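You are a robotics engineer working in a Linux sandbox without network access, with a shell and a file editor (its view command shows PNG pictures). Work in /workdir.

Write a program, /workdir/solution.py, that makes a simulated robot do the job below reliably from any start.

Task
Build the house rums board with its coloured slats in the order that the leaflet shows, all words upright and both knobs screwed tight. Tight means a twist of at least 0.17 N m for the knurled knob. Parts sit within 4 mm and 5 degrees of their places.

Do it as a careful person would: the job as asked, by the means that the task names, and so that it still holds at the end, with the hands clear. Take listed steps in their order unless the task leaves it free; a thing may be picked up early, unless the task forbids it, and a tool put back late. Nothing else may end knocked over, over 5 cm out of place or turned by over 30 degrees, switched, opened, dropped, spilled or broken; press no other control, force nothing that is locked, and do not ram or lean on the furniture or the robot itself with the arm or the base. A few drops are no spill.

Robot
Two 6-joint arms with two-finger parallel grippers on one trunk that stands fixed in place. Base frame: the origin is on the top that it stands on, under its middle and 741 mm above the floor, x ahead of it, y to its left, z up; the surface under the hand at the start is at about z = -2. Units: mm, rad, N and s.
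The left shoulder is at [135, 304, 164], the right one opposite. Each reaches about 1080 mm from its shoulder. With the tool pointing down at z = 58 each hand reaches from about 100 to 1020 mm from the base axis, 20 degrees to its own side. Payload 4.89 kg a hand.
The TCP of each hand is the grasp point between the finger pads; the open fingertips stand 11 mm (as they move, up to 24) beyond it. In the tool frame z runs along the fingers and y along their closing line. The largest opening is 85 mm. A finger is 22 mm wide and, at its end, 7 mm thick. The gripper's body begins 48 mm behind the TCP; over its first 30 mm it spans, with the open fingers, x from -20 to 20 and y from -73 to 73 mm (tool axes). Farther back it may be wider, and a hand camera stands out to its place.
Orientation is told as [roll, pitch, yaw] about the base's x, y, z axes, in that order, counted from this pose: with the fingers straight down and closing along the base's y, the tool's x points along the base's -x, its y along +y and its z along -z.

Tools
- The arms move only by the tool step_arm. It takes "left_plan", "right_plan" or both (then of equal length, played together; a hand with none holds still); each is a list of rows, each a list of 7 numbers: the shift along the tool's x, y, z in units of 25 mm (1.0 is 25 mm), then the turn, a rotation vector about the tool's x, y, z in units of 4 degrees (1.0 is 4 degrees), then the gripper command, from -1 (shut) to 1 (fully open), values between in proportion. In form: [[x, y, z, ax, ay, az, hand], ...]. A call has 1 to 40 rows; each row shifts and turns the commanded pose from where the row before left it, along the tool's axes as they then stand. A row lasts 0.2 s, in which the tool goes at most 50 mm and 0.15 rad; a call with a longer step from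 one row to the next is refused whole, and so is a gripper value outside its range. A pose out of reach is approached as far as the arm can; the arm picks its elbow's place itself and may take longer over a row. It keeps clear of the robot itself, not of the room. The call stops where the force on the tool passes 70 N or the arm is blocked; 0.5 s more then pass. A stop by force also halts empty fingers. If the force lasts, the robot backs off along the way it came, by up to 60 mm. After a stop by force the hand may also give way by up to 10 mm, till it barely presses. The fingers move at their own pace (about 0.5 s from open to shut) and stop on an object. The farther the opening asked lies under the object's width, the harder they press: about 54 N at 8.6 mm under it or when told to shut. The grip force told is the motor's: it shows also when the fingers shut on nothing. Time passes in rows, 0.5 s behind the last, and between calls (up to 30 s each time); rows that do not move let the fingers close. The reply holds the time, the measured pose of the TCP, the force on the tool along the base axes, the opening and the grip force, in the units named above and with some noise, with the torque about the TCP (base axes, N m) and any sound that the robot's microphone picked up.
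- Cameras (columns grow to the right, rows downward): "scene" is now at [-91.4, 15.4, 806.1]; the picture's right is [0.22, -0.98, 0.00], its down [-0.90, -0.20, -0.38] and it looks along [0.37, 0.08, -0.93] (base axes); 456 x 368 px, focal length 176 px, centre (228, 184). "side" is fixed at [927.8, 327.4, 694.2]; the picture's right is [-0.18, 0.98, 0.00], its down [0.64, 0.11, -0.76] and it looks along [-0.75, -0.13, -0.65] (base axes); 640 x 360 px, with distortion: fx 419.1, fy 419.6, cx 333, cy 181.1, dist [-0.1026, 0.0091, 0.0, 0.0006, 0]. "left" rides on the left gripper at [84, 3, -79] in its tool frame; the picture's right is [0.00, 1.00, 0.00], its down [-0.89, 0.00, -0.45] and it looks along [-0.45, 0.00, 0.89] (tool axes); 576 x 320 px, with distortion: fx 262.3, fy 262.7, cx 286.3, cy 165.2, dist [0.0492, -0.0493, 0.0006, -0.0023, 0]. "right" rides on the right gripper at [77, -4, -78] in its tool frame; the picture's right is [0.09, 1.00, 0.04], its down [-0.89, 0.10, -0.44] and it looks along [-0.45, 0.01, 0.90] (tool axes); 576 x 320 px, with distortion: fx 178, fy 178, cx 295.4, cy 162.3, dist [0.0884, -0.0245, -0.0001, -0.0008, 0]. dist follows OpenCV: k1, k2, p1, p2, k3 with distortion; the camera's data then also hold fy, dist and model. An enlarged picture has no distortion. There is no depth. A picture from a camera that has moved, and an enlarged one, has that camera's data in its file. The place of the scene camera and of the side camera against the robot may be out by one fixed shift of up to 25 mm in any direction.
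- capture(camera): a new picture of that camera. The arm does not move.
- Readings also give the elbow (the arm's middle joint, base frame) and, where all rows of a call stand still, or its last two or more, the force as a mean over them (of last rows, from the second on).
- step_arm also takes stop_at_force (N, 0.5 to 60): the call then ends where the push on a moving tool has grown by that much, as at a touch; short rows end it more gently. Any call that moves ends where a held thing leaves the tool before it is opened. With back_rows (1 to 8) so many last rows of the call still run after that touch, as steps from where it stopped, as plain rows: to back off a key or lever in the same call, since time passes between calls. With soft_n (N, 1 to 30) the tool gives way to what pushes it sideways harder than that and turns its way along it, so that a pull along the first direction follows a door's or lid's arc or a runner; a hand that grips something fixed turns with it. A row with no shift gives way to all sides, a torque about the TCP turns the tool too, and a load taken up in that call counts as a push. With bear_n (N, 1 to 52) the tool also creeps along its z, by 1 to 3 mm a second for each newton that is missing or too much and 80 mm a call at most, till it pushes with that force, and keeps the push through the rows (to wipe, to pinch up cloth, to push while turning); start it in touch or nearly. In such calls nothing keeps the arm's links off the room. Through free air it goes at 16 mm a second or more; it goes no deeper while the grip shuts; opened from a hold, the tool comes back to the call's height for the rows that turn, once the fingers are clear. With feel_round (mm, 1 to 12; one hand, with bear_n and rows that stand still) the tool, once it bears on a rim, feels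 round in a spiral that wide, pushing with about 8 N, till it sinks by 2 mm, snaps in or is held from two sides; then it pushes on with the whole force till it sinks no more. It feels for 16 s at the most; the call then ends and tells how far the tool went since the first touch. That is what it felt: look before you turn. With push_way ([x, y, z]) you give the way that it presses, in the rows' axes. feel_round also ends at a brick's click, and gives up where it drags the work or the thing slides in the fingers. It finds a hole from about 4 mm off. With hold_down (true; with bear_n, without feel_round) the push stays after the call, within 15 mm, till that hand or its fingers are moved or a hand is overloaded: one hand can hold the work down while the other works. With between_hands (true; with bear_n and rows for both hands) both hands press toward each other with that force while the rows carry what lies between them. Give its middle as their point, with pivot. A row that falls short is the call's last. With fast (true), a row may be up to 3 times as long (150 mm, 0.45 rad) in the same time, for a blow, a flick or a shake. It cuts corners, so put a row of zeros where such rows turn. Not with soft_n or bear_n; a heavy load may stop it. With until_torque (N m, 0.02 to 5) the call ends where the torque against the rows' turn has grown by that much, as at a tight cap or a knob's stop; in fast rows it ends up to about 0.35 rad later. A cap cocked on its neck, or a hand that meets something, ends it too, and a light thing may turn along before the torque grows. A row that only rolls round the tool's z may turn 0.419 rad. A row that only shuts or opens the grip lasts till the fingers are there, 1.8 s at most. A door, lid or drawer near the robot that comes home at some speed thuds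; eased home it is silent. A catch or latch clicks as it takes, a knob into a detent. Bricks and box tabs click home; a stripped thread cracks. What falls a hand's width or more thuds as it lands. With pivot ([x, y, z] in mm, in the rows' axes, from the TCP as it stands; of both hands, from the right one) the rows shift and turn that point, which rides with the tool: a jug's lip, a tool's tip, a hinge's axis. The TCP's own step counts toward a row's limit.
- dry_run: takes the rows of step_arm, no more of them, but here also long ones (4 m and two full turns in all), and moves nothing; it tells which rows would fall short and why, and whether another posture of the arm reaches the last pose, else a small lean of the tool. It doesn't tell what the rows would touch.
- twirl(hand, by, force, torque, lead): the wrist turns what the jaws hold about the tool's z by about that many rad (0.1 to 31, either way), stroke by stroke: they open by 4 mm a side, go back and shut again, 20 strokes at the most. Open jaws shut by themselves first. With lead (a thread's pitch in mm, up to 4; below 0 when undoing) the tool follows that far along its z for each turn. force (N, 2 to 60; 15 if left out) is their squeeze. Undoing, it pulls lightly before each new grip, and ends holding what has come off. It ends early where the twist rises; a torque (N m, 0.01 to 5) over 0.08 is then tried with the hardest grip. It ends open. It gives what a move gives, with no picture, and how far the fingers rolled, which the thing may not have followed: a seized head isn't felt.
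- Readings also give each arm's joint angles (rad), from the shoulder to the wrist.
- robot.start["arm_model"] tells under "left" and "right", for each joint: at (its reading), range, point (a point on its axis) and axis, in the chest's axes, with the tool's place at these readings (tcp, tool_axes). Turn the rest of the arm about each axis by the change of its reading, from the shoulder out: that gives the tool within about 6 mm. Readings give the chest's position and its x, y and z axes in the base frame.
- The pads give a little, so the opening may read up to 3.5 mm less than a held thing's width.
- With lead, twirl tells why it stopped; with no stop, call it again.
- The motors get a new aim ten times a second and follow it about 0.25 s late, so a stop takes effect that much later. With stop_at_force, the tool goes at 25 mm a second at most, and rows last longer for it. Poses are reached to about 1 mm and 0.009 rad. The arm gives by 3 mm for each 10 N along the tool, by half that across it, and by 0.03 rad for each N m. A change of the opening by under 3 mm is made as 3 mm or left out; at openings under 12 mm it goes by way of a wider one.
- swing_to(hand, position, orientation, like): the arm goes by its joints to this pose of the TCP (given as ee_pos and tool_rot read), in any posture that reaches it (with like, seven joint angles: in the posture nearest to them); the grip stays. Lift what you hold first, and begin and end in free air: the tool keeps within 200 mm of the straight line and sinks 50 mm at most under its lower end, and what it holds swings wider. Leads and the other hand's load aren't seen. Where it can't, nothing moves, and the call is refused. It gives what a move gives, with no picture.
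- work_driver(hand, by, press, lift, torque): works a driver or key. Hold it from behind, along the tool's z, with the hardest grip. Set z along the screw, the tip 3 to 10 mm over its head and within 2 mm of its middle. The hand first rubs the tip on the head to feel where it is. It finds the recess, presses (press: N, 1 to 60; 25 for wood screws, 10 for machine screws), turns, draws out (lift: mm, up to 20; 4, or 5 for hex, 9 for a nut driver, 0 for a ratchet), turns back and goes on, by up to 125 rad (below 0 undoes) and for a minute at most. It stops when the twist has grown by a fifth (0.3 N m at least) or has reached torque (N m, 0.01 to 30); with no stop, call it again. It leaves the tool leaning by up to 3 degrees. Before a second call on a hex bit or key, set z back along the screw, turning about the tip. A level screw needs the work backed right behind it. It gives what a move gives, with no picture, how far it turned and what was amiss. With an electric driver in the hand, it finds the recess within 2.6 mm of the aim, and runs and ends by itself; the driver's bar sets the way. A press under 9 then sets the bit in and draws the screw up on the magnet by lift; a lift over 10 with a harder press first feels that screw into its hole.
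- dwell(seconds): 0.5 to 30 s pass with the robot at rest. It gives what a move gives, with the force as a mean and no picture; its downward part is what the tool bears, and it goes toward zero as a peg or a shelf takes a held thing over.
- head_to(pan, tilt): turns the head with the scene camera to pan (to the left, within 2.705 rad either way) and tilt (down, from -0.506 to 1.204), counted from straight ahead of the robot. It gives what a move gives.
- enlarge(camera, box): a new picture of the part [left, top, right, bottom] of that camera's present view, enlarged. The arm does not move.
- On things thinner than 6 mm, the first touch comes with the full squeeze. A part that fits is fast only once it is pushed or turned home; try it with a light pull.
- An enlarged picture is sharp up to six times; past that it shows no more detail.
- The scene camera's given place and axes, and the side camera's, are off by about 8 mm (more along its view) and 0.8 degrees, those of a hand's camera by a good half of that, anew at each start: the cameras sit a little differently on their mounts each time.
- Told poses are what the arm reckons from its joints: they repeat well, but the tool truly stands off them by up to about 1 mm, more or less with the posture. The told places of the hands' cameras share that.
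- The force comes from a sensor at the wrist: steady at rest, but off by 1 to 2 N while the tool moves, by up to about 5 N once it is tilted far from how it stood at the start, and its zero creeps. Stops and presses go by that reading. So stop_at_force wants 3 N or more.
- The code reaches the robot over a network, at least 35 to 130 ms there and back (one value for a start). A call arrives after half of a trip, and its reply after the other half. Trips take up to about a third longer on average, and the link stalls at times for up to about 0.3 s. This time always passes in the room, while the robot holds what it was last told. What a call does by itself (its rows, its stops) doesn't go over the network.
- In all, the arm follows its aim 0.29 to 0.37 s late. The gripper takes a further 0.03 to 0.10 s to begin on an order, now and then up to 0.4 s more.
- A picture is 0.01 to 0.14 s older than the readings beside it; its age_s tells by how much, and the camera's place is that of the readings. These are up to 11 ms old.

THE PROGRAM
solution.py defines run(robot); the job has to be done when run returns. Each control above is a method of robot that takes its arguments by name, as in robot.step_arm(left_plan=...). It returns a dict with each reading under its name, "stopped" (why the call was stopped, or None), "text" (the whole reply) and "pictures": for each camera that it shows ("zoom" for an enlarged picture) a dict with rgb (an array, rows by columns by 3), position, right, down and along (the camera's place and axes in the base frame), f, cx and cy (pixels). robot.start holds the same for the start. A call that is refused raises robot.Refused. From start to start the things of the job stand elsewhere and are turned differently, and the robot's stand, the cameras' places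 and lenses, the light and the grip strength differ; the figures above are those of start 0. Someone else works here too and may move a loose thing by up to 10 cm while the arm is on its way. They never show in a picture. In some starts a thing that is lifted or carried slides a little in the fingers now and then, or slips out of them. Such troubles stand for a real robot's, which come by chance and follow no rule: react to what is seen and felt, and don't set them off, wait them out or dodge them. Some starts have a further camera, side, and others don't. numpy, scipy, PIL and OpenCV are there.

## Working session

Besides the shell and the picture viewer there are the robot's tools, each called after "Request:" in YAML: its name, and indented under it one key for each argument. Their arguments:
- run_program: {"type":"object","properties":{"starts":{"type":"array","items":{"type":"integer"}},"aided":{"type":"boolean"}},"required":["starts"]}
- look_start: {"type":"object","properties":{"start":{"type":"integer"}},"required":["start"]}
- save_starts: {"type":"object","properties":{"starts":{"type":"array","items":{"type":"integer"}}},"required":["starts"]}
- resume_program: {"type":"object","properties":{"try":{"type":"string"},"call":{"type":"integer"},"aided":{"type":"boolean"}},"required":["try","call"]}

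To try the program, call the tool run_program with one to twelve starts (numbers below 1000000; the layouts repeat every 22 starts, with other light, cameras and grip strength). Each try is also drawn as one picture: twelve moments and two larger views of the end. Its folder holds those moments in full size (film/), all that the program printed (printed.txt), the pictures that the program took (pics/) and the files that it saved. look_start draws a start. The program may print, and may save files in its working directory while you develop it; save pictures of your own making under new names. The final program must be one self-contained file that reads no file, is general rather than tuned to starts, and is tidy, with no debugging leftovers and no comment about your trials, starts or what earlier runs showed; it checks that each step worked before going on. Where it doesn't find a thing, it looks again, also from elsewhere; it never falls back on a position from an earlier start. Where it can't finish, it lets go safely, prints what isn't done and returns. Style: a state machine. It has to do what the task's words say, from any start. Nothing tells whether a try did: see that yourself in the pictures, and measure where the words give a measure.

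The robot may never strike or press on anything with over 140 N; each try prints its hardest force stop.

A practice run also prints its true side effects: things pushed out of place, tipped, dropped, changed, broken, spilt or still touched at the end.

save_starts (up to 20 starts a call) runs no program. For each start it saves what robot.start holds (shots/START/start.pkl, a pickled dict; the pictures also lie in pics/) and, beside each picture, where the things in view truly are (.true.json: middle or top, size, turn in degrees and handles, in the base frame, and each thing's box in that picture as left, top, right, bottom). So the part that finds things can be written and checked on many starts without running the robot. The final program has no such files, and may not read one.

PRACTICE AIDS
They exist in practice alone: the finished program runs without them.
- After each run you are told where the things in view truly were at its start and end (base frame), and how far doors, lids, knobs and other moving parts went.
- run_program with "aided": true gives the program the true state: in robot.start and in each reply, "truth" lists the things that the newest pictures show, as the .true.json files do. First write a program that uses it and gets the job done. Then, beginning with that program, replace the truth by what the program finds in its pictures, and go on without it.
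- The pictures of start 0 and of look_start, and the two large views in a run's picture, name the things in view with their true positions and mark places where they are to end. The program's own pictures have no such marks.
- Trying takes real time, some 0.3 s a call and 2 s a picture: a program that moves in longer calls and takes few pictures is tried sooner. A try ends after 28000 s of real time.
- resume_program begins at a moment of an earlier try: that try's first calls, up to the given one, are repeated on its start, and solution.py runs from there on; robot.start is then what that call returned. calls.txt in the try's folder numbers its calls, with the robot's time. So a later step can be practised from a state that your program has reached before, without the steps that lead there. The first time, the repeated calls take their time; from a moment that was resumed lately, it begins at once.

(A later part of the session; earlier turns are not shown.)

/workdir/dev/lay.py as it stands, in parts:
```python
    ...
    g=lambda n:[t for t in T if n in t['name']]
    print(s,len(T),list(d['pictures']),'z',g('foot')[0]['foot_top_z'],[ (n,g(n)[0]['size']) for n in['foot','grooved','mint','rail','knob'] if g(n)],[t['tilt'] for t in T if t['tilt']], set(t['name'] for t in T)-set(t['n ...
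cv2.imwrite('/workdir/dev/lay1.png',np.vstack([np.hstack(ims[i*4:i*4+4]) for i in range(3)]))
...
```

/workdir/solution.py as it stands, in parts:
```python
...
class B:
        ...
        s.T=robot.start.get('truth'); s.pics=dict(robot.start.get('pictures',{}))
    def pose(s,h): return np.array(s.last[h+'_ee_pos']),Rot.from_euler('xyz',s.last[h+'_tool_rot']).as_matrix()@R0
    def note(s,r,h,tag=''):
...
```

View /workdir/dev/m.png

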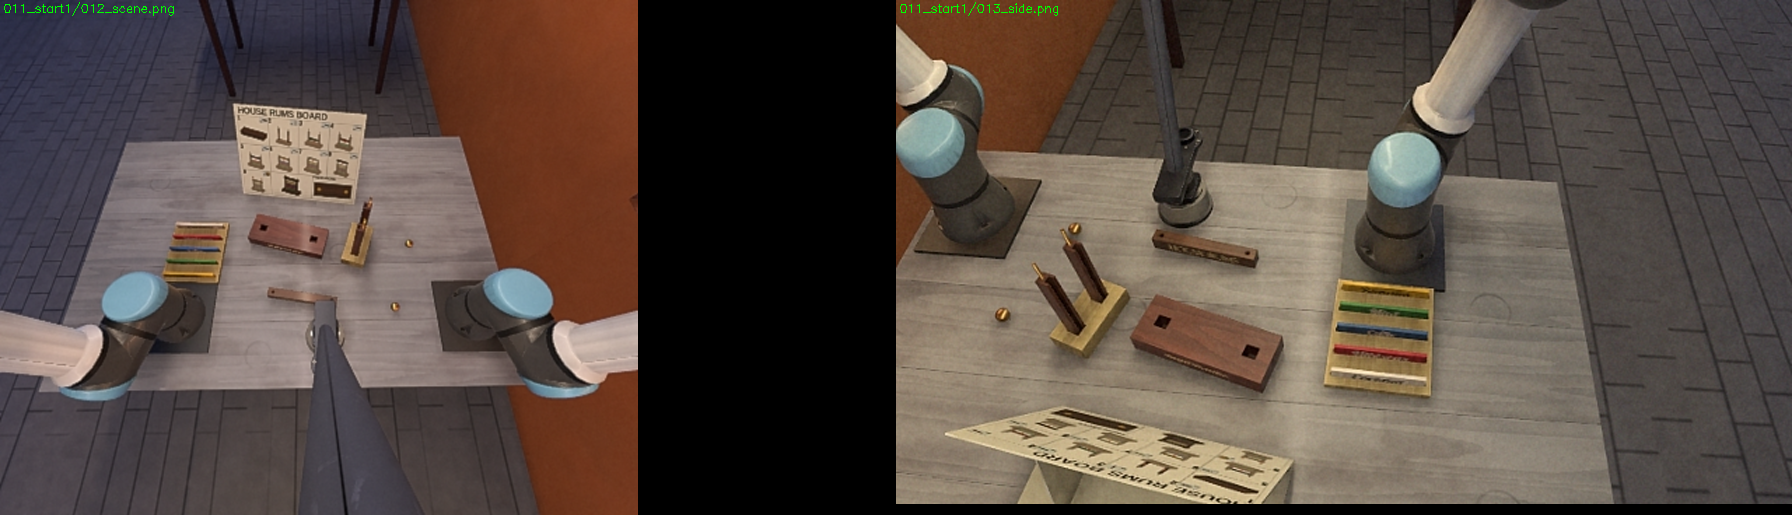

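```bash
cd /workdir
mkdir -p dev/src; cat > dev/src/10_geometry.py <<'E'
"""Builds the house rums board: two posts, five slats in the leaflet's order, the rail, two knobs.

Every part is a small solid model whose edges are matched to the pictures. The head camera gives
the rough places, the hand cameras the exact ones. One arm works at a time while the other stands
upright, out of the way. The job itself is the state machine in class Job. Units: mm, rad, N.
"""
import itertools

import cv2
import numpy as np
from scipy import ndimage
from scipy.optimize import linear_sum_assignment
from scipy.spatial.transform import Rotation

# ------------------------------------------------------------------------------------ geometry

X, Y, Z = np.eye(3)


def turn(vector):
    return Rotation.from_rotvec(vector).as_matrix()


def turn_vector(matrix):
    return Rotation.from_matrix(matrix).as_rotvec()


def heading(angle):
    return np.array([np.cos(angle), np.sin(angle), 0.0])


def wrap(angle):
    return (angle + np.pi) % (2 * np.pi) - np.pi


def length(vectors):
    return np.linalg.norm(vectors, axis=-1)


def unit(vectors):
    return vectors / np.maximum(length(vectors), 1e-9)[..., None]


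def level(vector):
    return vector * [1, 1, 0]


class Pose:
    """A place p and axes R (columns). pose @ other chains poses, pose(points) maps points."""

    def __init__(self, p=(0, 0, 0), R=np.eye(3)):
        self.p, self.R = np.array(p, float), np.array(R, float)

    def __matmul__(self, other):
        return Pose(self(other.p), self.R @ other.R)

    def __call__(self, points):
        return np.asarray(points, float) @ self.R.T + self.p

    def inverse(self):
        return Pose(-self.R.T @ self.p, self.R.T)

    def shifted(self, vector):
        return Pose(self.p + vector, self.R)

    def turned(self, vector, about):
        rotation = turn(vector)
        return Pose(about + rotation @ (self.p - about), rotation @ self.R)

    def toward(self, other, share):
        return Pose(self.p + share * (other.p - self.p),
                    self.R @ turn(share * turn_vector(self.R.T @ other.R)))

    def angle_to(self, other):
        return length(turn_vector(self.R.T @ other.R))

    @property
    def yaw(self):
        return np.arctan2(self.R[1, 0], self.R[0, 0])


def upright(place, yaw=0.0):
    return Pose(place, turn(yaw * Z))


def fingers_down(place, yaw=0.0):
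    return Pose(place, turn(yaw * Z) @ np.diag([-1.0, 1.0, -1.0]))


class Box:
    """A solid block between two corners, given in the axes of a pose."""

    def __init__(self, pose, low, high):
        low, high = np.array(low, float), np.array(high, float)
        self.inward = (pose @ Pose((low + high) / 2)).inverse()
        self.half = abs(high - low) / 2

    def distance(self, points):
        beyond = abs(self.inward(points)) - self.half
        return length(np.maximum(beyond, 0)) + np.minimum(beyond.max(-1), 0)

    def hides(self, points, eye):
        """Which of the points the block hides from the eye; those on its near faces stay seen."""
        start = self.inward(eye)
        ray = self.inward(points) - start
        ray[abs(ray) < 1e-9] = 1e-9
        a, b = (0.15 - self.half - start) / ray, (self.half - 0.15 - start) / ray
        enter, leave = np.minimum(a, b).max(-1), np.maximum(a, b).min(-1)
        return (enter < leave) & (enter < 1) & (leave > 0)


E
cat > dev/src/30_camera.py <<'E'
# ------------------------------------------------------------------------------------ pictures

def sample(image, pixels):
    """The image's values at pixel places of any shape (..., 2); zero outside."""
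    pixels = np.asarray(pixels, np.float32) - np.float32(0.5)
    grid = pixels.reshape(pixels.shape[0], -1, 2)
    values = cv2.remap(image, grid, None, cv2.INTER_LINEAR)
    return values.reshape(pixels.shape[:-1] + image.shape[2:])


def shades(rgb, blur):
    """Logarithmic lightness, warmth and greenness: their steps don't depend on the light."""
    red, green, blue = cv2.split(np.log(cv2.GaussianBlur(rgb.astype(np.float32), (0, 0), blur) + 14))
    return cv2.merge([(red + green + blue) / 3, red - blue, green - (red + blue) / 2])


def camera_pose(data):
    axes = np.column_stack([data["right"], data["down"], data["along"]])
    return Pose(data["position"], Rotation.from_matrix(axes).as_matrix())


class Picture:
    """A picture with its lens and place. error is the camera's own six numbers of misplacement."""

    def __init__(self, data, error, covers=()):
        self.rgb = np.ascontiguousarray(data["rgb"])
        self.size = np.array(self.rgb.shape[1::-1])
        self.told = camera_pose(data)
        self.error = error
        self.covers = list(covers)
        self.focal = np.array([data["f"], data.get("fy", data["f"])])
        self.centre = np.array([data["cx"], data["cy"]])
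        self.distortion = data.get("dist")
        self._slopes = None

    @property
    def pose(self):
        return self.told @ Pose(self.error[:3], turn(self.error[3:]))

    def project(self, points):
        local = self.pose.inverse()(points)
        flat = local[..., :2] / np.maximum(local[..., 2:], 1.0)
        if self.distortion is not None:
            k1, k2, p1, p2, k3 = self.distortion
            widest = 1.1 * length(self.size / 2 / self.focal)
            x, y = np.moveaxis(flat / np.maximum(length(flat) / widest, 1)[..., None], -1, 0)
            r = x * x + y * y
            flat = flat * (1 + r * (k1 + r * (k2 + r * k3)))[..., None] + np.stack(
                [2 * p1 * x * y + p2 * (r + 2 * x * x), p1 * (r + 2 * y * y) + 2 * p2 * x * y], -1)
        return self.centre + self.focal * flat

    def rays(self, pixels):
        """Viewing directions of pixels, for a picture without distortion."""
        flat = (np.asarray(pixels, float) - self.centre) / self.focal
        return np.concatenate([flat, np.ones_like(flat[..., :1])], -1) @ self.pose.R.T

    def pixels_per_mm(self, points):
        return self.focal[0] / np.maximum(self.pose.inverse()(points)[..., 2], 1.0)

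    def shows(self, points, solids=(), margin=4):
        pixels = self.project(points)
        seen = ((pixels > margin) & (pixels < self.size - margin)).all(-1)
        for solid in itertools.chain(self.covers, solids):
            seen &= ~solid.hides(points, self.pose.p)
        return seen

    @property
    def slopes(self):
        """Gradients of the shades along the columns and the rows."""
        if self._slopes is None:
            image = shades(self.rgb, 0.9)
            image[..., 1:] = 1.6 * cv2.GaussianBlur(image[..., 1:], (0, 0), 0.9)
            self._slopes = [cv2.Sobel(image, -1, *axis, scale=1 / 8) for axis in ((1, 0), (0, 1))]
        return self._slopes

    def colours(self, points):
        return sample(self.rgb.astype(np.float32), self.project(points))


class Camera:
    """The head's camera, or that of an arm."""

    def __init__(self, robot, name, arm=None):
        self.robot, self.name, self.arm = robot, name, arm
        self.error = np.zeros(6)
        self.data = robot.capture(camera=name)["pictures"][name]
        self.mount = arm.pose.inverse() @ camera_pose(self.data) if arm else None

    def _picture(self, data):
        return Picture(data, self.error, self.arm.hand_solids() if self.arm else ())

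    def capture(self):
        self.data = self.robot.capture(camera=self.name)["pictures"][self.name]
        return self._picture(self.data)

    def _frame(self, points, margin, most):
        """The corners of the part of the present view that holds the points."""
        view = Picture(self.data, self.error)
        if self.arm:
            view.told = self.arm.pose @ self.mount
        pixels = np.clip(view.project(points), 0, view.size)
        border = margin * view.pixels_per_mm(points).mean()
        low, high = pixels.min(0) - border, pixels.max(0) + border
        half = view.size / 2 * np.clip(((high - low) / view.size).max(), 1 / most, 1)
        middle = np.clip((low + high) / 2, half, view.size - half)
        return middle - half, middle + half

    def _enlarge(self, low, high):
        box = [float(value) for value in (*low, *high)]
        return self.robot.enlarge(camera=self.name, box=box)["pictures"]["zoom"]

    def close_up(self, points, margin=10.0):
        """A picture enlarged so that it just holds the points, with a margin in mm."""
        low, high = self._frame(points, margin, 6)
        if high[0] - low[0] > 0.85 * self.data["rgb"].shape[1]:
            return self.capture()
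        return self._picture(self._enlarge(low, high))

    def mosaic(self, points):
        """One large picture of the points, joined from four enlarged ones."""
        whole = self.capture()
        low, high = self._frame(points, 0, 3)
        zoom = 1.9 * whole.size[0] / (high - low)[0]
        size = tuple(int(value) for value in zoom * (high - low))
        data = dict(self.data, f=zoom * whole.focal[0])
        data["cx"], data["cy"] = zoom * (whole.centre - low)

        def laid_out(source, image):
            k = data["f"] / source["f"]
            shift = [data[c] - 0.5 - k * (source[c] - 0.5) for c in ("cx", "cy")]
            matrix = np.array([[k, 0, shift[0]], [0, k, shift[1]]])
            return cv2.warpAffine(image.astype(np.float32), matrix, size, borderMode=cv2.BORDER_REPLICATE)

        backdrop = laid_out(self.data, whole.rgb)
        total, weights = 1e-3 * backdrop, 1e-3
        for corner in itertools.product((0, 0.47), repeat=2):
            start = low + corner * (high - low)
            tile = self._enlarge(start, start + 0.53 * (high - low))
            inner = np.pad(np.ones(np.array(tile["rgb"].shape[:2]) - 4), 2)
            weight = laid_out(tile, np.minimum(ndimage.distance_transform_edt(inner), 30))[..., None]
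            image = laid_out(tile, tile["rgb"])
            light, own = (cv2.blur((part + 5) * (weight > 0), (81, 81)) + 1e-3 for part in (backdrop, image))
            total, weights = total + weight * image * light / own, weights + weight
        return self._picture(dict(data, rgb=np.clip(total / weights, 0, 255).astype(np.uint8)))


E
cat > dev/src/60_arm.py <<'E'
# ---------------------------------------------------------------------------------------- arms

UPPER_ARM, FOREARM, WRIST, SIDE_OFFSET, TOOL_LENGTH = 425.0, 392.0, 100.0, 134.0, 242.0
FINGERTIP = 22.5        # how far the nearly shut fingers stand beyond the TCP
FULL_OPENING = 85.0
TWIST_LIMIT = 2.95      # of the last joint


class Setback(Exception):
    """A step did not work as planned."""


class Arm:
    """One arm. Its polar coordinates are azimuth, radius, height and the last joint's twist."""

    def __init__(self, robot, side):
        self.robot, self.side = robot, side
        self.sign = 1 if side == "right" else -1
        self.reply = robot.start
        self.base = np.add(robot.start["arm_model"][side]["point"][0], robot.start["chest position"])
        self.aim = self.pose
        self.opening = FULL_OPENING
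        self.parked = False
        self.camera = Camera(robot, side, self)

    def reading(self, name):
        return np.array(self.reply[f"{self.side}_{name}"], float)

    @property
    def pose(self):
        rotation = Rotation.from_euler("xyz", self.reading("tool_rot")).as_matrix()
        return Pose(self.reading("ee_pos"), rotation @ fingers_down(Z).R)

    @property
    def width(self):
        return float(self.reading("width"))

    # The arm's shape.

    def polar(self, pose):
        """The polar coordinates of the upright tool that has the same wrist point and twist."""
        wrist = pose(-TOOL_LENGTH * Z)
        x, y, _ = wrist - self.base
        radius = np.sqrt(max(x * x + y * y - SIDE_OFFSET ** 2, 1.0))
        azimuth = np.arctan2(y, x) - self.sign * np.arctan2(SIDE_OFFSET, radius)
        yaw = np.arctan2(-pose.R[1, 0] - pose.R[0, 1], pose.R[1, 1] - pose.R[0, 0])
        return np.array([wrap(azimuth), radius, wrist[2] - TOOL_LENGTH, wrap(yaw - azimuth)])

    def from_polar(self, polar):
        azimuth, radius, height, twist = polar
        frame = upright(level(self.base), azimuth)
        return fingers_down(frame([radius, self.sign * SIDE_OFFSET, height]), azimuth + twist)

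    def ceiling(self, radius):
        """The highest place of the TCP at this radius."""
        stretch = UPPER_ARM + FOREARM - 12
        return self.base[2] - TOOL_LENGTH + np.sqrt(max(stretch ** 2 - (radius - WRIST) ** 2, 0))

    def spans(self, pose):
        _, radius, height, twist = self.polar(pose)
        return radius > 130 and height < self.ceiling(radius) and abs(twist) < TWIST_LIMIT

    def balls(self, pose, opening):
        """Centres and radii of balls that fill the gripper behind its pads, and the arm."""
        hand = [(0, side * (opening / 2 + 18), -32, 19) for side in (-1, 1)]
        hand += [(0, y, -68, 21) for y in (-48, -20, 20, 48)]
        hand += [(0, 0, z, 41) for z in (-135, -170, -205, -242)]
        hand += [(-44, y, z, 16) for y in (-6, 6) for z in (-99, -120)]
        hand += [(80, 0, -104, 22), (52, 0, -118, 12)]
        hand = np.array(hand, float)
        azimuth, radius, height, _ = self.polar(pose)
        wrist = np.array([radius - WRIST, 0, height + TOOL_LENGTH - self.base[2]])
        span = min(length(wrist), UPPER_ARM + FOREARM - 1)
        bend = (UPPER_ARM ** 2 + span ** 2 - FOREARM ** 2) / (2 * UPPER_ARM * span)
        rise = np.arctan2(wrist[2], wrist[0]) + np.arccos(np.clip(bend, -1, 1))
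        elbow = UPPER_ARM * np.array([np.cos(rise), 0, np.sin(rise)])
        side = self.sign * SIDE_OFFSET * Y
        links = [(side, elbow + side, 62), (elbow, wrist, 45), (wrist - 0.1 * side, wrist + side, 43),
                 (wrist + side - 15 * X, wrist + side + WRIST * X, 43)]
        frame = upright(self.base, azimuth)
        centres = [pose(hand[:, :3])] + [frame(np.linspace(a, b, 9)) for a, b, _ in links]
        return np.vstack(centres), np.concatenate([hand[:, 3]] + [np.full(9, r) for _, _, r in links])

    def hand_solids(self):
        """Blocks around what the hand's own camera sees of the gripper."""
        half = self.width / 2
        tip = FINGERTIP + 1.5 - 11 * (self.width / FULL_OPENING) ** 2
        solids = [Box(self.pose, (-22, -45, -110), (22, 45, -48))]
        for side in (-1, 1):
            solids += [Box(self.pose, (-13, side * (half - 1.5), tip - 45), (13, side * (half + 16), tip)),
                       Box(self.pose, (-20, side * (half - 1.5), -90), (20, side * (half + 42), tip - 36)),
                       Box(self.pose, (-21, side * half / 2, -90), (21, side * 76, tip - 52))]
        return solids

    # Moves.

    def _rows(self, poses):
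        rows, last = [], self.aim
        for pose in poses:
            step = last.inverse() @ pose
            row = [*step.p / 25, *np.degrees(turn_vector(step.R)) / 4, 2 * self.opening / FULL_OPENING - 1]
            rows.append([float(value) for value in row])
            last = pose
        return rows

    @staticmethod
    def line(start, goal, step=45.0, angle=0.14):
        count = int(max(length(goal.p - start.p) / step, start.angle_to(goal) / angle)) + 1
        return [start.toward(goal, (i + 1) / count) for i in range(count)]

    def arc(self, start, goal, coarse=1.0):
        """Poses along a straight line in polar coordinates, kept under the ceiling."""
        azimuth, radius, height, twist = abs(goal - start)
        way = length([azimuth * (max(start[1], goal[1]) + 50), radius, height])
        count = int(max(way / 42, abs((goal - start)[[0, 3]].sum()) / 0.135, azimuth / 0.12, twist / 0.2)
                    / coarse) + 1
        steps = np.linspace(start, goal, count + 1)[1:]
        return [self.from_polar([a, r, min(z, self.ceiling(r)), t]) for a, r, z, t in steps]

    def route(self, start, goal, height, coarse=1.0):
        """Up to the height, round to above the goal, and down to it."""
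        a, b = self.polar(start), self.polar(goal)
        over = [pose.shifted(Z * max(0, min(height, self.ceiling(polar[1])) - polar[2]))
                for pose, polar in ((start, a), (goal, b))]
        stations = [np.array([*polar[:2], max(polar[2], height), polar[3]]) for polar in (a, b)]
        for end, other in ((a, b), (b, a)):
            if end[2] > 600:    # upright, the arm turns on the spot
                stations.insert(1, np.array([other[0], end[1], end[2], (a[3] + b[3]) / 2]))
        swing = [pose for pair in itertools.pairwise(stations) for pose in self.arc(*pair, coarse)]
        return [over[0], *swing, over[1], goal]

    def can_follow(self, poses):
        text = self.robot.dry_run(**{f"{self.side}_plan": self._rows(poses)})["text"]
        return "short" not in text

    def _step(self, rows, **options):
        self.reply = self.robot.step_arm(**{f"{self.side}_plan": rows}, **options)
        return self.reply["stopped"]

    def follow(self, corners, step=45.0, **options):
        """Moves through the poses. Returns why the move stopped early, or None."""
        self.parked = False
        poses = [self.aim]
        for corner in corners:
            if length(corner.p - poses[-1].p) > 0.05 or corner.angle_to(poses[-1]) > 1e-3:
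                poses += self.line(poses[-1], corner, step)
        for first in range(1, len(poses), 40):
            part = poses[first:first + 40]
            stopped = self._step(self._rows(part), **options)
            if stopped or length(self.pose.p - part[-1].p) > 5 or self.pose.angle_to(part[-1]) > 0.05:
                steady = self.aim.angle_to(part[-1]) < 0.02 and self.aim.angle_to(self.pose) < 0.02
                self.aim = Pose(self.pose.p, self.aim.R if steady else self.pose.R)
                return stopped or "out of reach"
            self.aim = part[-1].toward(self.pose, 0.3)
        return None

    def move(self, *corners, **options):
        stopped = self.follow(corners, **options)
        if stopped:
            raise Setback(f"the {self.side} arm: {stopped}")

    def travel(self, goal, height):
        self.move(*self.route(self.aim, goal, height))

    def feel(self, goal, force, step=5.0):
        """Moves slowly toward the goal. Returns whether it touched something on the way."""
        stopped = self.follow([goal], step, stop_at_force=force)
        if stopped and "force" not in stopped:
            raise Setback(f"the {self.side} arm: {stopped}")
        return bool(stopped)

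    def grip(self, opening):
        self.opening = opening
        self._step(self._rows([self.aim]))
        return self.width

    def press(self, rows=3, **options):
        """Stands still but for what the options make the tool do."""
        stopped = self._step(self._rows([self.aim] * rows), **options)
        self.aim = Pose(self.pose.p, self.aim.R)
        return stopped

    def park(self, height):
        if not self.parked:
            self.travel(self.from_polar([1.9 * self.sign, 190, 660, 0]), height)
            self.parked = True


E
cat > dev/build.sh <<'E'
#!/bin/bash
cd /workdir; cat dev/src/*.py "$@" > solution.py; python3 -m pyflakes solution.py 2>/dev/null; python3 -m py_compile solution.py
E
chmod +x dev/build.sh; cat > dev/h_collect.py <<'E'
def run(robot):
    import pickle
    D={}
    def keep(k,p): D[k]=dict(rgb=p.rgb,position=p.told.p,right=p.told.R[:,0],down=p.told.R[:,1],along=p.told.R[:,2],f=p.focal[0],fy=p.focal[1],cx=p.centre[0],cy=p.centre[1],dist=p.distortion,covers=[(b.inward.p,b.inward.R,b.half) for b in p.covers])
    L,R=Arm(robot,'left'),Arm(robot,'right')
    for a in(L,R): a.park(420)
    T=robot.head_to(pan=0,tilt=1.15)['truth']; T=list({(t['name'],tuple(t['centre'])):t for t in T+robot.start['truth']}.values()); D['truth']=T
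    th=lambda n:[t for t in T if n in t['name']]
    H=Camera(robot,'scene'); keep('wide',H.capture())
    keep('mosaic',H.mosaic(np.array([[-60,-330,0],[-60,330,0],[150,600,0],[150,-500,0],[650,600,0],[550,-400,230.]])))
    t=th('leaflet')[0]; P=upright(t['centre'],np.radians(t['yaw'])); keep('leaflet',H.close_up(P(np.array([[1,1,1],[-1,1,1],[1,-1,-1],[-1,-1,-1]])*t['size']/2),15))
    F=th('foot')[0]; fc=level(np.array(F['centre'])); tz=F['foot_top_z'][0]
    try:
      for a in(R,L):
        az=a.polar(fingers_down(fc))[0]
        for i,(tw,z) in enumerate([(-2.36,300),(-2.36,165),(-.79,165),(.79,165),(2.36,165),(.79,300)]):
            g=fingers_down(fc+Z*z,az+tw)
            if i==0: a.travel(g,330)
            else: a.move(g)
            P=upright(F['centre'],np.radians(F['yaw'])); keep(f'cal{a.side}{i}',a.camera.close_up(P(np.array([[1,1,1],[-1,1,1],[1,-1,1],[-1,-1,1]])*F['size']/2),8))
            if i==0: keep(f'foot{a.side}',a.camera.capture())
            if i==4:
                a.opening=0; a.move(g.shifted(-Z*85)); a.feel(g.shifted(-Z*125),4,2.5); D['touch'+a.side]=(a.pose.p[2],a.reading('force')); a.move(g); a.opening=85
        for n,hz,w in((('grooved',182+80,45),('knob',95,45)) if a is R else (('hibiscus',115,24),('rail',125,45))):
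            for k,t in enumerate(th(n)):
                c=level(np.array(t['centre']))+Z*(tz+hz); a.opening=w
                for y in np.random.permutation([0,180]):
                    g=fingers_down(c,np.radians(t['yaw']+y))
                    cs,rs=a.balls(g,w)
                    cl=min((Box(upright(p['centre']),(-15,-15,-115),(15,15,115)).distance(cs)-rs).min() for p in th('grooved'))
                    if cl>8 and a.spans(g) and a.can_follow(a.route(a.aim,g,330,3)):
                        a.travel(g,330); keep(f'{n}{k}w',a.camera.capture())
                        P=upright(t['centre'],np.radians(t['yaw']))
                        if a is R: keep(f'{n}{k}z',a.camera.close_up(P(np.array(list(itertools.product((-.5,.5),repeat=3)))*t['size']),12))
                        break
        a.park(330)
    finally:
        pickle.dump(D,open('data.pkl','wb'))
E
dev/build.sh dev/h_collect.py
```

```text
(no output)
```

Request:
run_program:
  starts: [0,1,2,3,4,5,6,7,8,9,10,11]
  aided: true

```text
start 0: the program ran to its end; ended at 119 s after 70 calls; force stops 0; side effects: none; picture: runs/013_start0/film.png
truly, at the start (base frame, mm): board foot middle [329.0, 148.0, 18.0], turned 171.0 degrees; grooved post middle [304.0, -142.0, 112.0], turned 79.0 degrees; grooved post middle [371.0, -155.0, 112.0], turned -101.0 degrees; banana slat middle [323.0, 397.0, 19.0], turned -82.0 degrees; coffee slat middle [447.0, 414.0, 19.0], turned 98.0 degrees; coconut slat middle [488.0, 420.0, 19.0], turned 98.0 degrees; mint slat middle [364.0, 402.0, 19.0], turned -82.0 degrees; hibiscus slat middle [405.0, 408.0, 19.0], turned 98.0 degrees; title rail middle [33.0, 135.0, 12.0], turned 149.0 degrees; knurled knob middle [462.0, -12.0, 7.0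], turned -138.0 degrees; knurled knob middle [215.0, 26.0, 7.0], turned -76.0 degrees; leaflet middle [658.0, 135.0, 133.0], turned -91.0 degrees; post block middle [338.0, -148.0, 15.0], turned -101.0 degrees; slat block middle [405.0, 408.0, 5.0], turned -82.0 degrees
truly, at the end (base frame, mm): board foot middle [329.0, 148.0, 18.0], turned 171.0 degrees; grooved post middle [304.0, -142.0, 112.0], turned 79.0 degrees; grooved post middle [371.0, -155.0, 112.0], turned -101.0 degrees; banana slat middle [323.0, 397.0, 19.0], turned -82.0 degrees; coffee slat middle [447.0, 414.0, 19.0], turned 98.0 degrees; coconut slat middle [488.0, 420.0, 19.0], turned 98.0 degrees; mint slat middle [364.0, 402.0, 19.0], turned -82.0 degrees; hibiscus slat middle [405.0, 408.0, 19.0], turned 98.0 degrees; title rail middle [33.0, 135.0, 12.0], turned 149.0 degrees; knurled knob middle [462.0, -12.0, 7.0], turned -138.0 degrees; knurled knob middle [215.0, 26.0, 7.0], turned -76.0 degrees

start 1: the program ran to its end; ended at 118 s after 69 calls; force stops 0; side effects: none; picture: runs/013_start1/film.png
truly, at the start (base frame, mm): board foot middle [309.0, 111.0, 12.0], turned 75.0 degrees; grooved post middle [245.0, -95.0, 108.0], turned 72.0 degrees; grooved post middle [311.0, -116.0, 108.0], turned 75.0 degrees; mint slat middle [222.0, 405.0, 13.0], turned 88.0 degrees; hibiscus slat middle [306.0, 402.0, 13.0], turned -92.0 degrees; coffee slat middle [264.0, 404.0, 13.0], turned 88.0 degrees; banana slat middle [179.0, 406.0, 13.0], turned 88.0 degrees; coconut slat middle [348.0, 401.0, 13.0], turned -92.0 degrees; title rail middle [110.0, 65.0, 6.0], turned 81.0 degrees; knurled knob middle [81.0, -204.0, 1.0], turned -178.0 degrees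; knurled knob middle [285.0, -273.0, 1.0], turned 55.0 degrees; leaflet middle [553.0, 75.0, 115.0], turned -98.0 degrees; post block middle [278.0, -105.0, 9.0], turned -108.0 degrees
truly, at the end (base frame, mm): board foot middle [309.0, 111.0, 12.0], turned 75.0 degrees; grooved post middle [245.0, -95.0, 108.0], turned 72.0 degrees; grooved post middle [311.0, -116.0, 108.0], turned 75.0 degrees; mint slat middle [222.0, 405.0, 13.0], turned 88.0 degrees; hibiscus slat middle [306.0, 402.0, 13.0], turned -92.0 degrees; coffee slat middle [264.0, 404.0, 13.0], turned 88.0 degrees; banana slat middle [179.0, 406.0, 13.0], turned 88.0 degrees; coconut slat middle [348.0, 401.0, 13.0], turned -92.0 degrees; title rail middle [110.0, 65.0, 6.0], turned 81.0 degrees; knurled knob middle [81.0, -204.0, 1.0], turned -178.0 degrees; knurled knob middle [285.0, -273.0, 1.0], turned 55.0 degrees

start 2: the program ran to its end; ended at 114 s after 69 calls; force stops 0; side effects: none; picture: runs/013_start2/film.png
truly, at the start (base frame, mm): board foot middle [364.0, 14.0, 13.0], turned -79.0 degrees; grooved post middle [399.0, -293.0, 111.0], turned 104.0 degrees; grooved post middle [468.0, -276.0, 111.0], turned 102.0 degrees; mint slat middle [374.0, 248.0, 14.0], turned 84.0 degrees; hibiscus slat middle [246.0, 261.0, 14.0], turned 84.0 degrees; coconut slat middle [289.0, 257.0, 14.0], turned 84.0 degrees; banana slat middle [332.0, 253.0, 14.0], turned -96.0 degrees; coffee slat middle [203.0, 265.0, 14.0], turned -96.0 degrees; title rail middle [170.0, -246.0, 7.0], turned -89.0 degrees; knurled knob middle [529.0, 48.0, 2.0], turned -67.0 degrees; knurled knob middle [539.0, -55.0, 2.0], turned 23.0 degrees; leaflet middle [704.0,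 57.0, 115.0], turned -91.0 degrees; post block middle [433.0, -285.0, 10.0], turned -76.0 degrees; slat block middle [289.0, 257.0, 0.0], turned -96.0 degrees
truly, at the end (base frame, mm): board foot middle [364.0, 14.0, 13.0], turned -79.0 degrees; grooved post middle [399.0, -293.0, 111.0], turned 104.0 degrees; grooved post middle [468.0, -276.0, 111.0], turned 102.0 degrees; mint slat middle [374.0, 248.0, 14.0], turned 84.0 degrees; hibiscus slat middle [246.0, 261.0, 14.0], turned 84.0 degrees; coconut slat middle [289.0, 257.0, 14.0], turned 84.0 degrees; banana slat middle [332.0, 253.0, 14.0], turned -96.0 degrees; coffee slat middle [203.0, 265.0, 14.0], turned -96.0 degrees; title rail middle [170.0, -246.0, 7.0], turned -89.0 degrees; knurled knob middle [529.0, 48.0, 2.0], turned -67.0 degrees; knurled knob middle [539.0, -55.0, 2.0], turned 23.0 degrees

start 3: the program ran to its end; ended at 108 s after 69 calls; force stops 0; side effects: none; picture: runs/013_start3/film.png
truly, at the start (base frame, mm): board foot middle [396.0, 71.0, 17.0], turned 41.0 degrees; grooved post middle [309.0, -211.0, 112.0], turned 116.0 degrees; grooved post middle [371.0, -180.0, 112.0], turned -64.0 degrees; mint slat middle [382.0, 378.0, 18.0], turned 78.0 degrees; hibiscus slat middle [341.0, 386.0, 18.0], turned 78.0 degrees; coconut slat middle [464.0, 360.0, 18.0], turned 78.0 degrees; banana slat middle [423.0, 369.0, 18.0], turned -102.0 degrees; coffee slat middle [300.0, 395.0, 18.0], turned -102.0 degrees; title rail middle [123.0, 186.0, 11.0], turned 93.0 degrees; knurled knob middle [215.0, -58.0, 6.0], turned -175.0 degrees; knurled knob middle [287.0, -61.0, 6.0], turned -150.0 degrees; slat block middle [382.0, 378.0, 4.0], turned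 -102.0 degrees; leaflet middle [659.0, 167.0, 121.0], turned -87.0 degrees; post block middle [340.0, -195.0, 14.0], turned -64.0 degrees
truly, at the end (base frame, mm): board foot middle [396.0, 71.0, 17.0], turned 41.0 degrees; grooved post middle [309.0, -211.0, 112.0], turned 116.0 degrees; grooved post middle [371.0, -180.0, 112.0], turned -64.0 degrees; mint slat middle [382.0, 378.0, 18.0], turned 78.0 degrees; hibiscus slat middle [341.0, 386.0, 18.0], turned 78.0 degrees; coconut slat middle [464.0, 360.0, 18.0], turned 78.0 degrees; banana slat middle [423.0, 369.0, 18.0], turned -102.0 degrees; coffee slat middle [300.0, 395.0, 18.0], turned -102.0 degrees; title rail middle [123.0, 186.0, 11.0], turned 93.0 degrees; knurled knob middle [215.0, -58.0, 6.0], turned -175.0 degrees; knurled knob middle [287.0, -61.0, 6.0], turned -150.0 degrees

start 4: the program ran to its end; ended at 114 s after 69 calls; force stops 0; side effects: none; picture: runs/013_start4/film.png
truly, at the start (base frame, mm): board foot middle [330.0, 96.0, 18.0], turned -68.0 degrees; grooved post middle [351.0, -161.0, 117.0], turned 98.0 degrees; grooved post middle [422.0, -151.0, 117.0], turned -82.0 degrees; mint slat middle [422.0, 422.0, 19.0], turned -80.0 degrees; coffee slat middle [465.0, 429.0, 19.0], turned -80.0 degrees; coconut slat middle [378.0, 414.0, 19.0], turned 100.0 degrees; banana slat middle [335.0, 407.0, 19.0], turned -80.0 degrees; hibiscus slat middle [292.0, 399.0, 19.0], turned -80.0 degrees; title rail middle [127.0, 82.0, 12.0], turned 62.0 degrees; knurled knob middle [184.0, -153.0, 7.0], turned -152.0 degrees; knurled knob middle [507.0, 129.0, 7.0], turned -177.0 degrees; slat block middle [378.0, 414.0, 5.0], turned -80.0 degrees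; post block middle [386.0, -156.0, 15.0], turned -82.0 degrees; leaflet middle [662.0, 66.0, 124.0], turned -89.0 degrees
truly, at the end (base frame, mm): board foot middle [330.0, 96.0, 18.0], turned -68.0 degrees; grooved post middle [351.0, -161.0, 117.0], turned 98.0 degrees; grooved post middle [422.0, -151.0, 117.0], turned -82.0 degrees; mint slat middle [422.0, 422.0, 19.0], turned -80.0 degrees; coffee slat middle [465.0, 429.0, 19.0], turned -80.0 degrees; coconut slat middle [378.0, 414.0, 19.0], turned 100.0 degrees; banana slat middle [335.0, 407.0, 19.0], turned -80.0 degrees; hibiscus slat middle [292.0, 399.0, 19.0], turned -80.0 degrees; title rail middle [127.0, 82.0, 12.0], turned 62.0 degrees; knurled knob middle [184.0, -153.0, 7.0], turned -152.0 degrees; knurled knob middle [507.0, 129.0, 7.0], turned -177.0 degrees

start 5: the program ran to its end; ended at 108 s after 65 calls; force stops 0; side effects: none; picture: runs/013_start5/film.png
truly, at the start (base frame, mm): board foot middle [170.0, 25.0, 17.0], turned -93.0 degrees; grooved post middle [346.0, -120.0, 118.0], turned 49.0 degrees; grooved post middle [401.0, -167.0, 118.0], turned -131.0 degrees; banana slat middle [289.0, 303.0, 18.0], turned 97.0 degrees; coffee slat middle [333.0, 308.0, 18.0], turned 97.0 degrees; coconut slat middle [201.0, 293.0, 18.0], turned 97.0 degrees; hibiscus slat middle [245.0, 298.0, 18.0], turned 97.0 degrees; mint slat middle [377.0, 313.0, 18.0], turned 97.0 degrees; title rail middle [402.0, 44.0, 11.0], turned -101.0 degrees; knurled knob middle [213.0, -367.0, 5.0], turned 69.0 degrees; knurled knob middle [347.0, -299.0, 5.0], turned 84.0 degrees; leaflet middle [632.0, -58.0, 123.0], turned -92.0 degrees; post block middle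 [373.0, -143.0, 14.0], turned -131.0 degrees; slat block middle [289.0, 303.0, 4.0], turned -83.0 degrees
truly, at the end (base frame, mm): board foot middle [170.0, 25.0, 17.0], turned -93.0 degrees; grooved post middle [346.0, -120.0, 118.0], turned 49.0 degrees; grooved post middle [401.0, -167.0, 118.0], turned -131.0 degrees; banana slat middle [289.0, 303.0, 18.0], turned 97.0 degrees; coffee slat middle [333.0, 308.0, 18.0], turned 97.0 degrees; coconut slat middle [201.0, 293.0, 18.0], turned 97.0 degrees; hibiscus slat middle [245.0, 298.0, 18.0], turned 97.0 degrees; mint slat middle [377.0, 313.0, 18.0], turned 97.0 degrees; title rail middle [402.0, 44.0, 11.0], turned -101.0 degrees; knurled knob middle [213.0, -367.0, 5.0], turned 69.0 degrees; knurled knob middle [347.0, -299.0, 5.0], turned 84.0 degrees

start 6: the program ran to its end; ended at 110 s after 68 calls; force stops 0; side effects: none; picture: runs/013_start6/film.png
truly, at the start (base frame, mm): board foot middle [358.0, 99.0, 19.0], turned -87.0 degrees; grooved post middle [125.0, -171.0, 116.0], turned 74.0 degrees; grooved post middle [193.0, -191.0, 116.0], turned -106.0 degrees; banana slat middle [393.0, 386.0, 20.0], turned 95.0 degrees; coffee slat middle [307.0, 379.0, 20.0], turned 95.0 degrees; coconut slat middle [221.0, 371.0, 20.0], turned -85.0 degrees; hibiscus slat middle [264.0, 375.0, 20.0], turned 95.0 degrees; mint slat middle [350.0, 382.0, 20.0], turned -85.0 degrees; title rail middle [83.0, 138.0, 13.0], turned 146.0 degrees; knurled knob middle [353.0, -183.0, 7.0], turned -82.0 degrees; knurled knob middle [416.0, -56.0, 7.0], turned -71.0 degrees; leaflet middle [589.0, 113.0, 133.0], turned -93.0 degrees; slat block middle [307.0, 379.0, 6.0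], turned -85.0 degrees; post block middle [159.0, -181.0, 16.0], turned -106.0 degrees
truly, at the end (base frame, mm): board foot middle [358.0, 99.0, 19.0], turned -87.0 degrees; grooved post middle [125.0, -171.0, 116.0], turned 74.0 degrees; grooved post middle [193.0, -191.0, 116.0], turned -106.0 degrees; banana slat middle [393.0, 386.0, 20.0], turned 95.0 degrees; coffee slat middle [307.0, 379.0, 20.0], turned 95.0 degrees; coconut slat middle [221.0, 371.0, 20.0], turned -85.0 degrees; hibiscus slat middle [264.0, 375.0, 20.0], turned 95.0 degrees; mint slat middle [350.0, 382.0, 20.0], turned -85.0 degrees; title rail middle [83.0, 138.0, 13.0], turned 146.0 degrees; knurled knob middle [353.0, -183.0, 7.0], turned -82.0 degrees; knurled knob middle [416.0, -56.0, 7.0], turned -71.0 degrees

start 7: the program ran to its end; ended at 106 s after 61 calls; force stops 0; side effects: none; picture: runs/013_start7/film.png
truly, at the start (base frame, mm): board foot middle [380.0, -54.0, 18.0], turned -117.0 degrees; grooved post middle [199.0, -316.0, 115.0], turned 83.0 degrees; grooved post middle [269.0, -325.0, 115.0], turned -97.0 degrees; coffee slat middle [411.0, 175.0, 19.0], turned -126.0 degrees; mint slat middle [307.0, 251.0, 19.0], turned -126.0 degrees; hibiscus slat middle [272.0, 276.0, 19.0], turned -126.0 degrees; coconut slat middle [342.0, 226.0, 19.0], turned 54.0 degrees; banana slat middle [376.0, 200.0, 19.0], turned -126.0 degrees; title rail middle [211.0, -87.0, 12.0], turned -87.0 degrees; knurled knob middle [341.0, -294.0, 7.0], turned 48.0 degrees; knurled knob middle [145.0, -124.0, 7.0], turned -99.0 degrees; slat block middle [342.0, 226.0, 5.0], turned -126.0 degrees; leaflet middle [660.0, -19.0, 121.0], turned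 -96.0 degrees
truly, at the end (base frame, mm): board foot middle [380.0, -54.0, 18.0], turned -117.0 degrees; grooved post middle [199.0, -316.0, 115.0], turned 83.0 degrees; grooved post middle [269.0, -325.0, 115.0], turned -97.0 degrees; coffee slat middle [411.0, 175.0, 19.0], turned -126.0 degrees; mint slat middle [307.0, 251.0, 19.0], turned -126.0 degrees; hibiscus slat middle [272.0, 276.0, 19.0], turned -126.0 degrees; coconut slat middle [342.0, 226.0, 19.0], turned 54.0 degrees; banana slat middle [376.0, 200.0, 19.0], turned -126.0 degrees; title rail middle [211.0, -87.0, 12.0], turned -87.0 degrees; knurled knob middle [341.0, -294.0, 7.0], turned 48.0 degrees; knurled knob middle [145.0, -124.0, 7.0], turned -99.0 degrees

start 8: the program ran to its end; ended at 107 s after 69 calls; force stops 0; side effects: none; picture: runs/013_start8/film.png
truly, at the start (base frame, mm): board foot middle [421.0, 142.0, 19.0], turned -120.0 degrees; grooved post middle [213.0, -94.0, 116.0], turned 75.0 degrees; grooved post middle [281.0, -112.0, 116.0], turned -105.0 degrees; coffee slat middle [386.0, 393.0, 20.0], turned 62.0 degrees; coconut slat middle [424.0, 373.0, 20.0], turned -118.0 degrees; mint slat middle [272.0, 454.0, 20.0], turned 62.0 degrees; hibiscus slat middle [310.0, 434.0, 20.0], turned 62.0 degrees; banana slat middle [348.0, 413.0, 20.0], turned -118.0 degrees; title rail middle [200.0, 134.0, 13.0], turned -77.0 degrees; knurled knob middle [369.0, -37.0, 8.0], turned 1.0 degrees; knurled knob middle [382.0, -215.0, 8.0], turned 58.0 degrees; slat block middle [348.0, 413.0, 6.0], turned -118.0 degrees; leaflet middle [673.0, 148.0, 133.0], turned -98.0 degrees; post block middle [247.0, -103.0, 16.0], turned -105.0 degrees
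truly, at the end (base frame, mm): board foot middle [421.0, 142.0, 19.0], turned -120.0 degrees; grooved post middle [213.0, -94.0, 116.0], turned 75.0 degrees; grooved post middle [281.0, -112.0, 116.0], turned -105.0 degrees; coffee slat middle [386.0, 393.0, 20.0], turned 62.0 degrees; coconut slat middle [424.0, 373.0, 20.0], turned -118.0 degrees; mint slat middle [272.0, 454.0, 20.0], turned 62.0 degrees; hibiscus slat middle [310.0, 434.0, 20.0], turned 62.0 degrees; banana slat middle [348.0, 413.0, 20.0], turned -118.0 degrees; title rail middle [200.0, 134.0, 13.0], turned -77.0 degrees; knurled knob middle [369.0, -37.0, 8.0], turned 1.0 degrees; knurled knob middle [382.0, -215.0, 8.0], turned 58.0 degrees

start 9: the program ran to its end; ended at 97 s after 63 calls; force stops 0; side effects: none; picture: runs/013_start9/film.png
truly, at the start (base frame, mm): board foot middle [358.0, 0.0, 13.0], turned 77.0 degrees; grooved post middle [339.0, -280.0, 107.0], turned 132.0 degrees; grooved post middle [389.0, -235.0, 107.0], turned -48.0 degrees; banana slat middle [217.0, 220.0, 14.0], turned 81.0 degrees; coffee slat middle [135.0, 233.0, 14.0], turned -99.0 degrees; coconut slat middle [94.0, 239.0, 14.0], turned -99.0 degrees; mint slat middle [53.0, 246.0, 14.0], turned 81.0 degrees; hibiscus slat middle [176.0, 226.0, 14.0], turned -99.0 degrees; title rail middle [167.0, 7.0, 7.0], turned -46.0 degrees; knurled knob middle [121.0, -243.0, 2.0], turned -10.0 degrees; knurled knob middle [356.0, -160.0, 2.0], turned -149.0 degrees; leaflet middle [621.0, 0.0, 118.0], turned -84.0 degrees; post block middle [364.0, -258.0, 10.0], turned -48.0 degrees
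truly, at the end (base frame, mm): board foot middle [416.0, 62.0, 13.0], turned 75.0 degrees; grooved post middle [339.0, -280.0, 107.0], turned 132.0 degrees; grooved post middle [389.0, -235.0, 107.0], turned -48.0 degrees; banana slat middle [217.0, 220.0, 14.0], turned 81.0 degrees; coffee slat middle [135.0, 233.0, 14.0], turned -99.0 degrees; coconut slat middle [94.0, 239.0, 14.0], turned -99.0 degrees; mint slat middle [53.0, 246.0, 14.0], turned 81.0 degrees; hibiscus slat middle [176.0, 226.0, 14.0], turned -99.0 degrees; title rail middle [167.0, 7.0, 7.0], turned -46.0 degrees; knurled knob middle [121.0, -243.0, 2.0], turned -10.0 degrees; knurled knob middle [356.0, -160.0, 2.0], turned -149.0 degrees

start 10: the program ran to its end; ended at 105 s after 69 calls; force stops 0; side effects: none; picture: runs/013_start10/film.png
truly, at the start (base frame, mm): board foot middle [387.0, -94.0, 13.0], turned -137.0 degrees; grooved post middle [414.0, -416.0, 114.0], turned -58.0 degrees; grooved post middle [477.0, -380.0, 114.0], turned -60.0 degrees; mint slat middle [386.0, 185.0, 14.0], turned -97.0 degrees; hibiscus slat middle [211.0, 207.0, 14.0], turned -97.0 degrees; coconut slat middle [343.0, 190.0, 14.0], turned -97.0 degrees; banana slat middle [299.0, 196.0, 14.0], turned -97.0 degrees; coffee slat middle [255.0, 201.0, 14.0], turned 83.0 degrees; title rail middle [92.0, -159.0, 7.0], turned -124.0 degrees; knurled knob middle [234.0, -94.0, 2.0], turned 168.0 degrees; knurled knob middle [341.0, -255.0, 2.0], turned 13.0 degrees; leaflet middle [665.0, -65.0, 129.0], turned -89.0 degrees; post block middle [445.0, -398.0, 10.0], turned -60.0 degrees; slat block middle [299.0, 196.0, 0.0], turned -97.0 degrees
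truly, at the end (base frame, mm): board foot middle [387.0, -94.0, 13.0], turned -137.0 degrees; grooved post middle [414.0, -416.0, 114.0], turned -58.0 degrees; grooved post middle [477.0, -380.0, 114.0], turned -60.0 degrees; mint slat middle [386.0, 185.0, 14.0], turned -97.0 degrees; hibiscus slat middle [211.0, 207.0, 14.0], turned -97.0 degrees; coconut slat middle [343.0, 190.0, 14.0], turned -97.0 degrees; banana slat middle [299.0, 196.0, 14.0], turned -97.0 degrees; coffee slat middle [255.0, 201.0, 14.0], turned 83.0 degrees; title rail middle [92.0, -159.0, 7.0], turned -124.0 degrees; knurled knob middle [234.0, -94.0, 2.0], turned 168.0 degrees; knurled knob middle [341.0, -255.0, 2.0], turned 13.0 degrees

start 11: the program ran to its end; ended at 109 s after 69 calls; force stops 0; side effects: none; picture: runs/013_start11/film.png
truly, at the start (base frame, mm): board foot middle [286.0, 76.0, 14.0], turned -177.0 degrees; grooved post middle [223.0, -247.0, 113.0], turned 90.0 degrees; grooved post middle [295.0, -247.0, 113.0], turned -90.0 degrees; coffee slat middle [122.0, 250.0, 15.0], turned -74.0 degrees; hibiscus slat middle [164.0, 262.0, 15.0], turned 106.0 degrees; coconut slat middle [249.0, 286.0, 15.0], turned 106.0 degrees; mint slat middle [80.0, 238.0, 15.0], turned 106.0 degrees; banana slat middle [206.0, 274.0, 15.0], turned -74.0 degrees; title rail middle [159.0, -83.0, 8.0], turned 161.0 degrees; knurled knob middle [231.0, -152.0, 2.0], turned -103.0 degrees; knurled knob middle [106.0, -206.0, 2.0], turned 148.0 degrees; leaflet middle [551.0, -3.0, 130.0], turned -84.0 degrees
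truly, at the end (base frame, mm): board foot middle [286.0, 76.0, 14.0], turned -177.0 degrees; grooved post middle [223.0, -247.0, 113.0], turned 90.0 degrees; grooved post middle [295.0, -247.0, 113.0], turned -90.0 degrees; coffee slat middle [122.0, 250.0, 15.0], turned -74.0 degrees; hibiscus slat middle [164.0, 262.0, 15.0], turned 106.0 degrees; coconut slat middle [249.0, 286.0, 15.0], turned 106.0 degrees; mint slat middle [80.0, 238.0, 15.0], turned 106.0 degrees; banana slat middle [206.0, 274.0, 15.0], turned -74.0 degrees; title rail middle [159.0, -83.0, 8.0], turned 161.0 degrees; knurled knob middle [231.0, -152.0, 2.0], turned -103.0 degrees; knurled knob middle [106.0, -206.0, 2.0], turned 148.0 degrees
```

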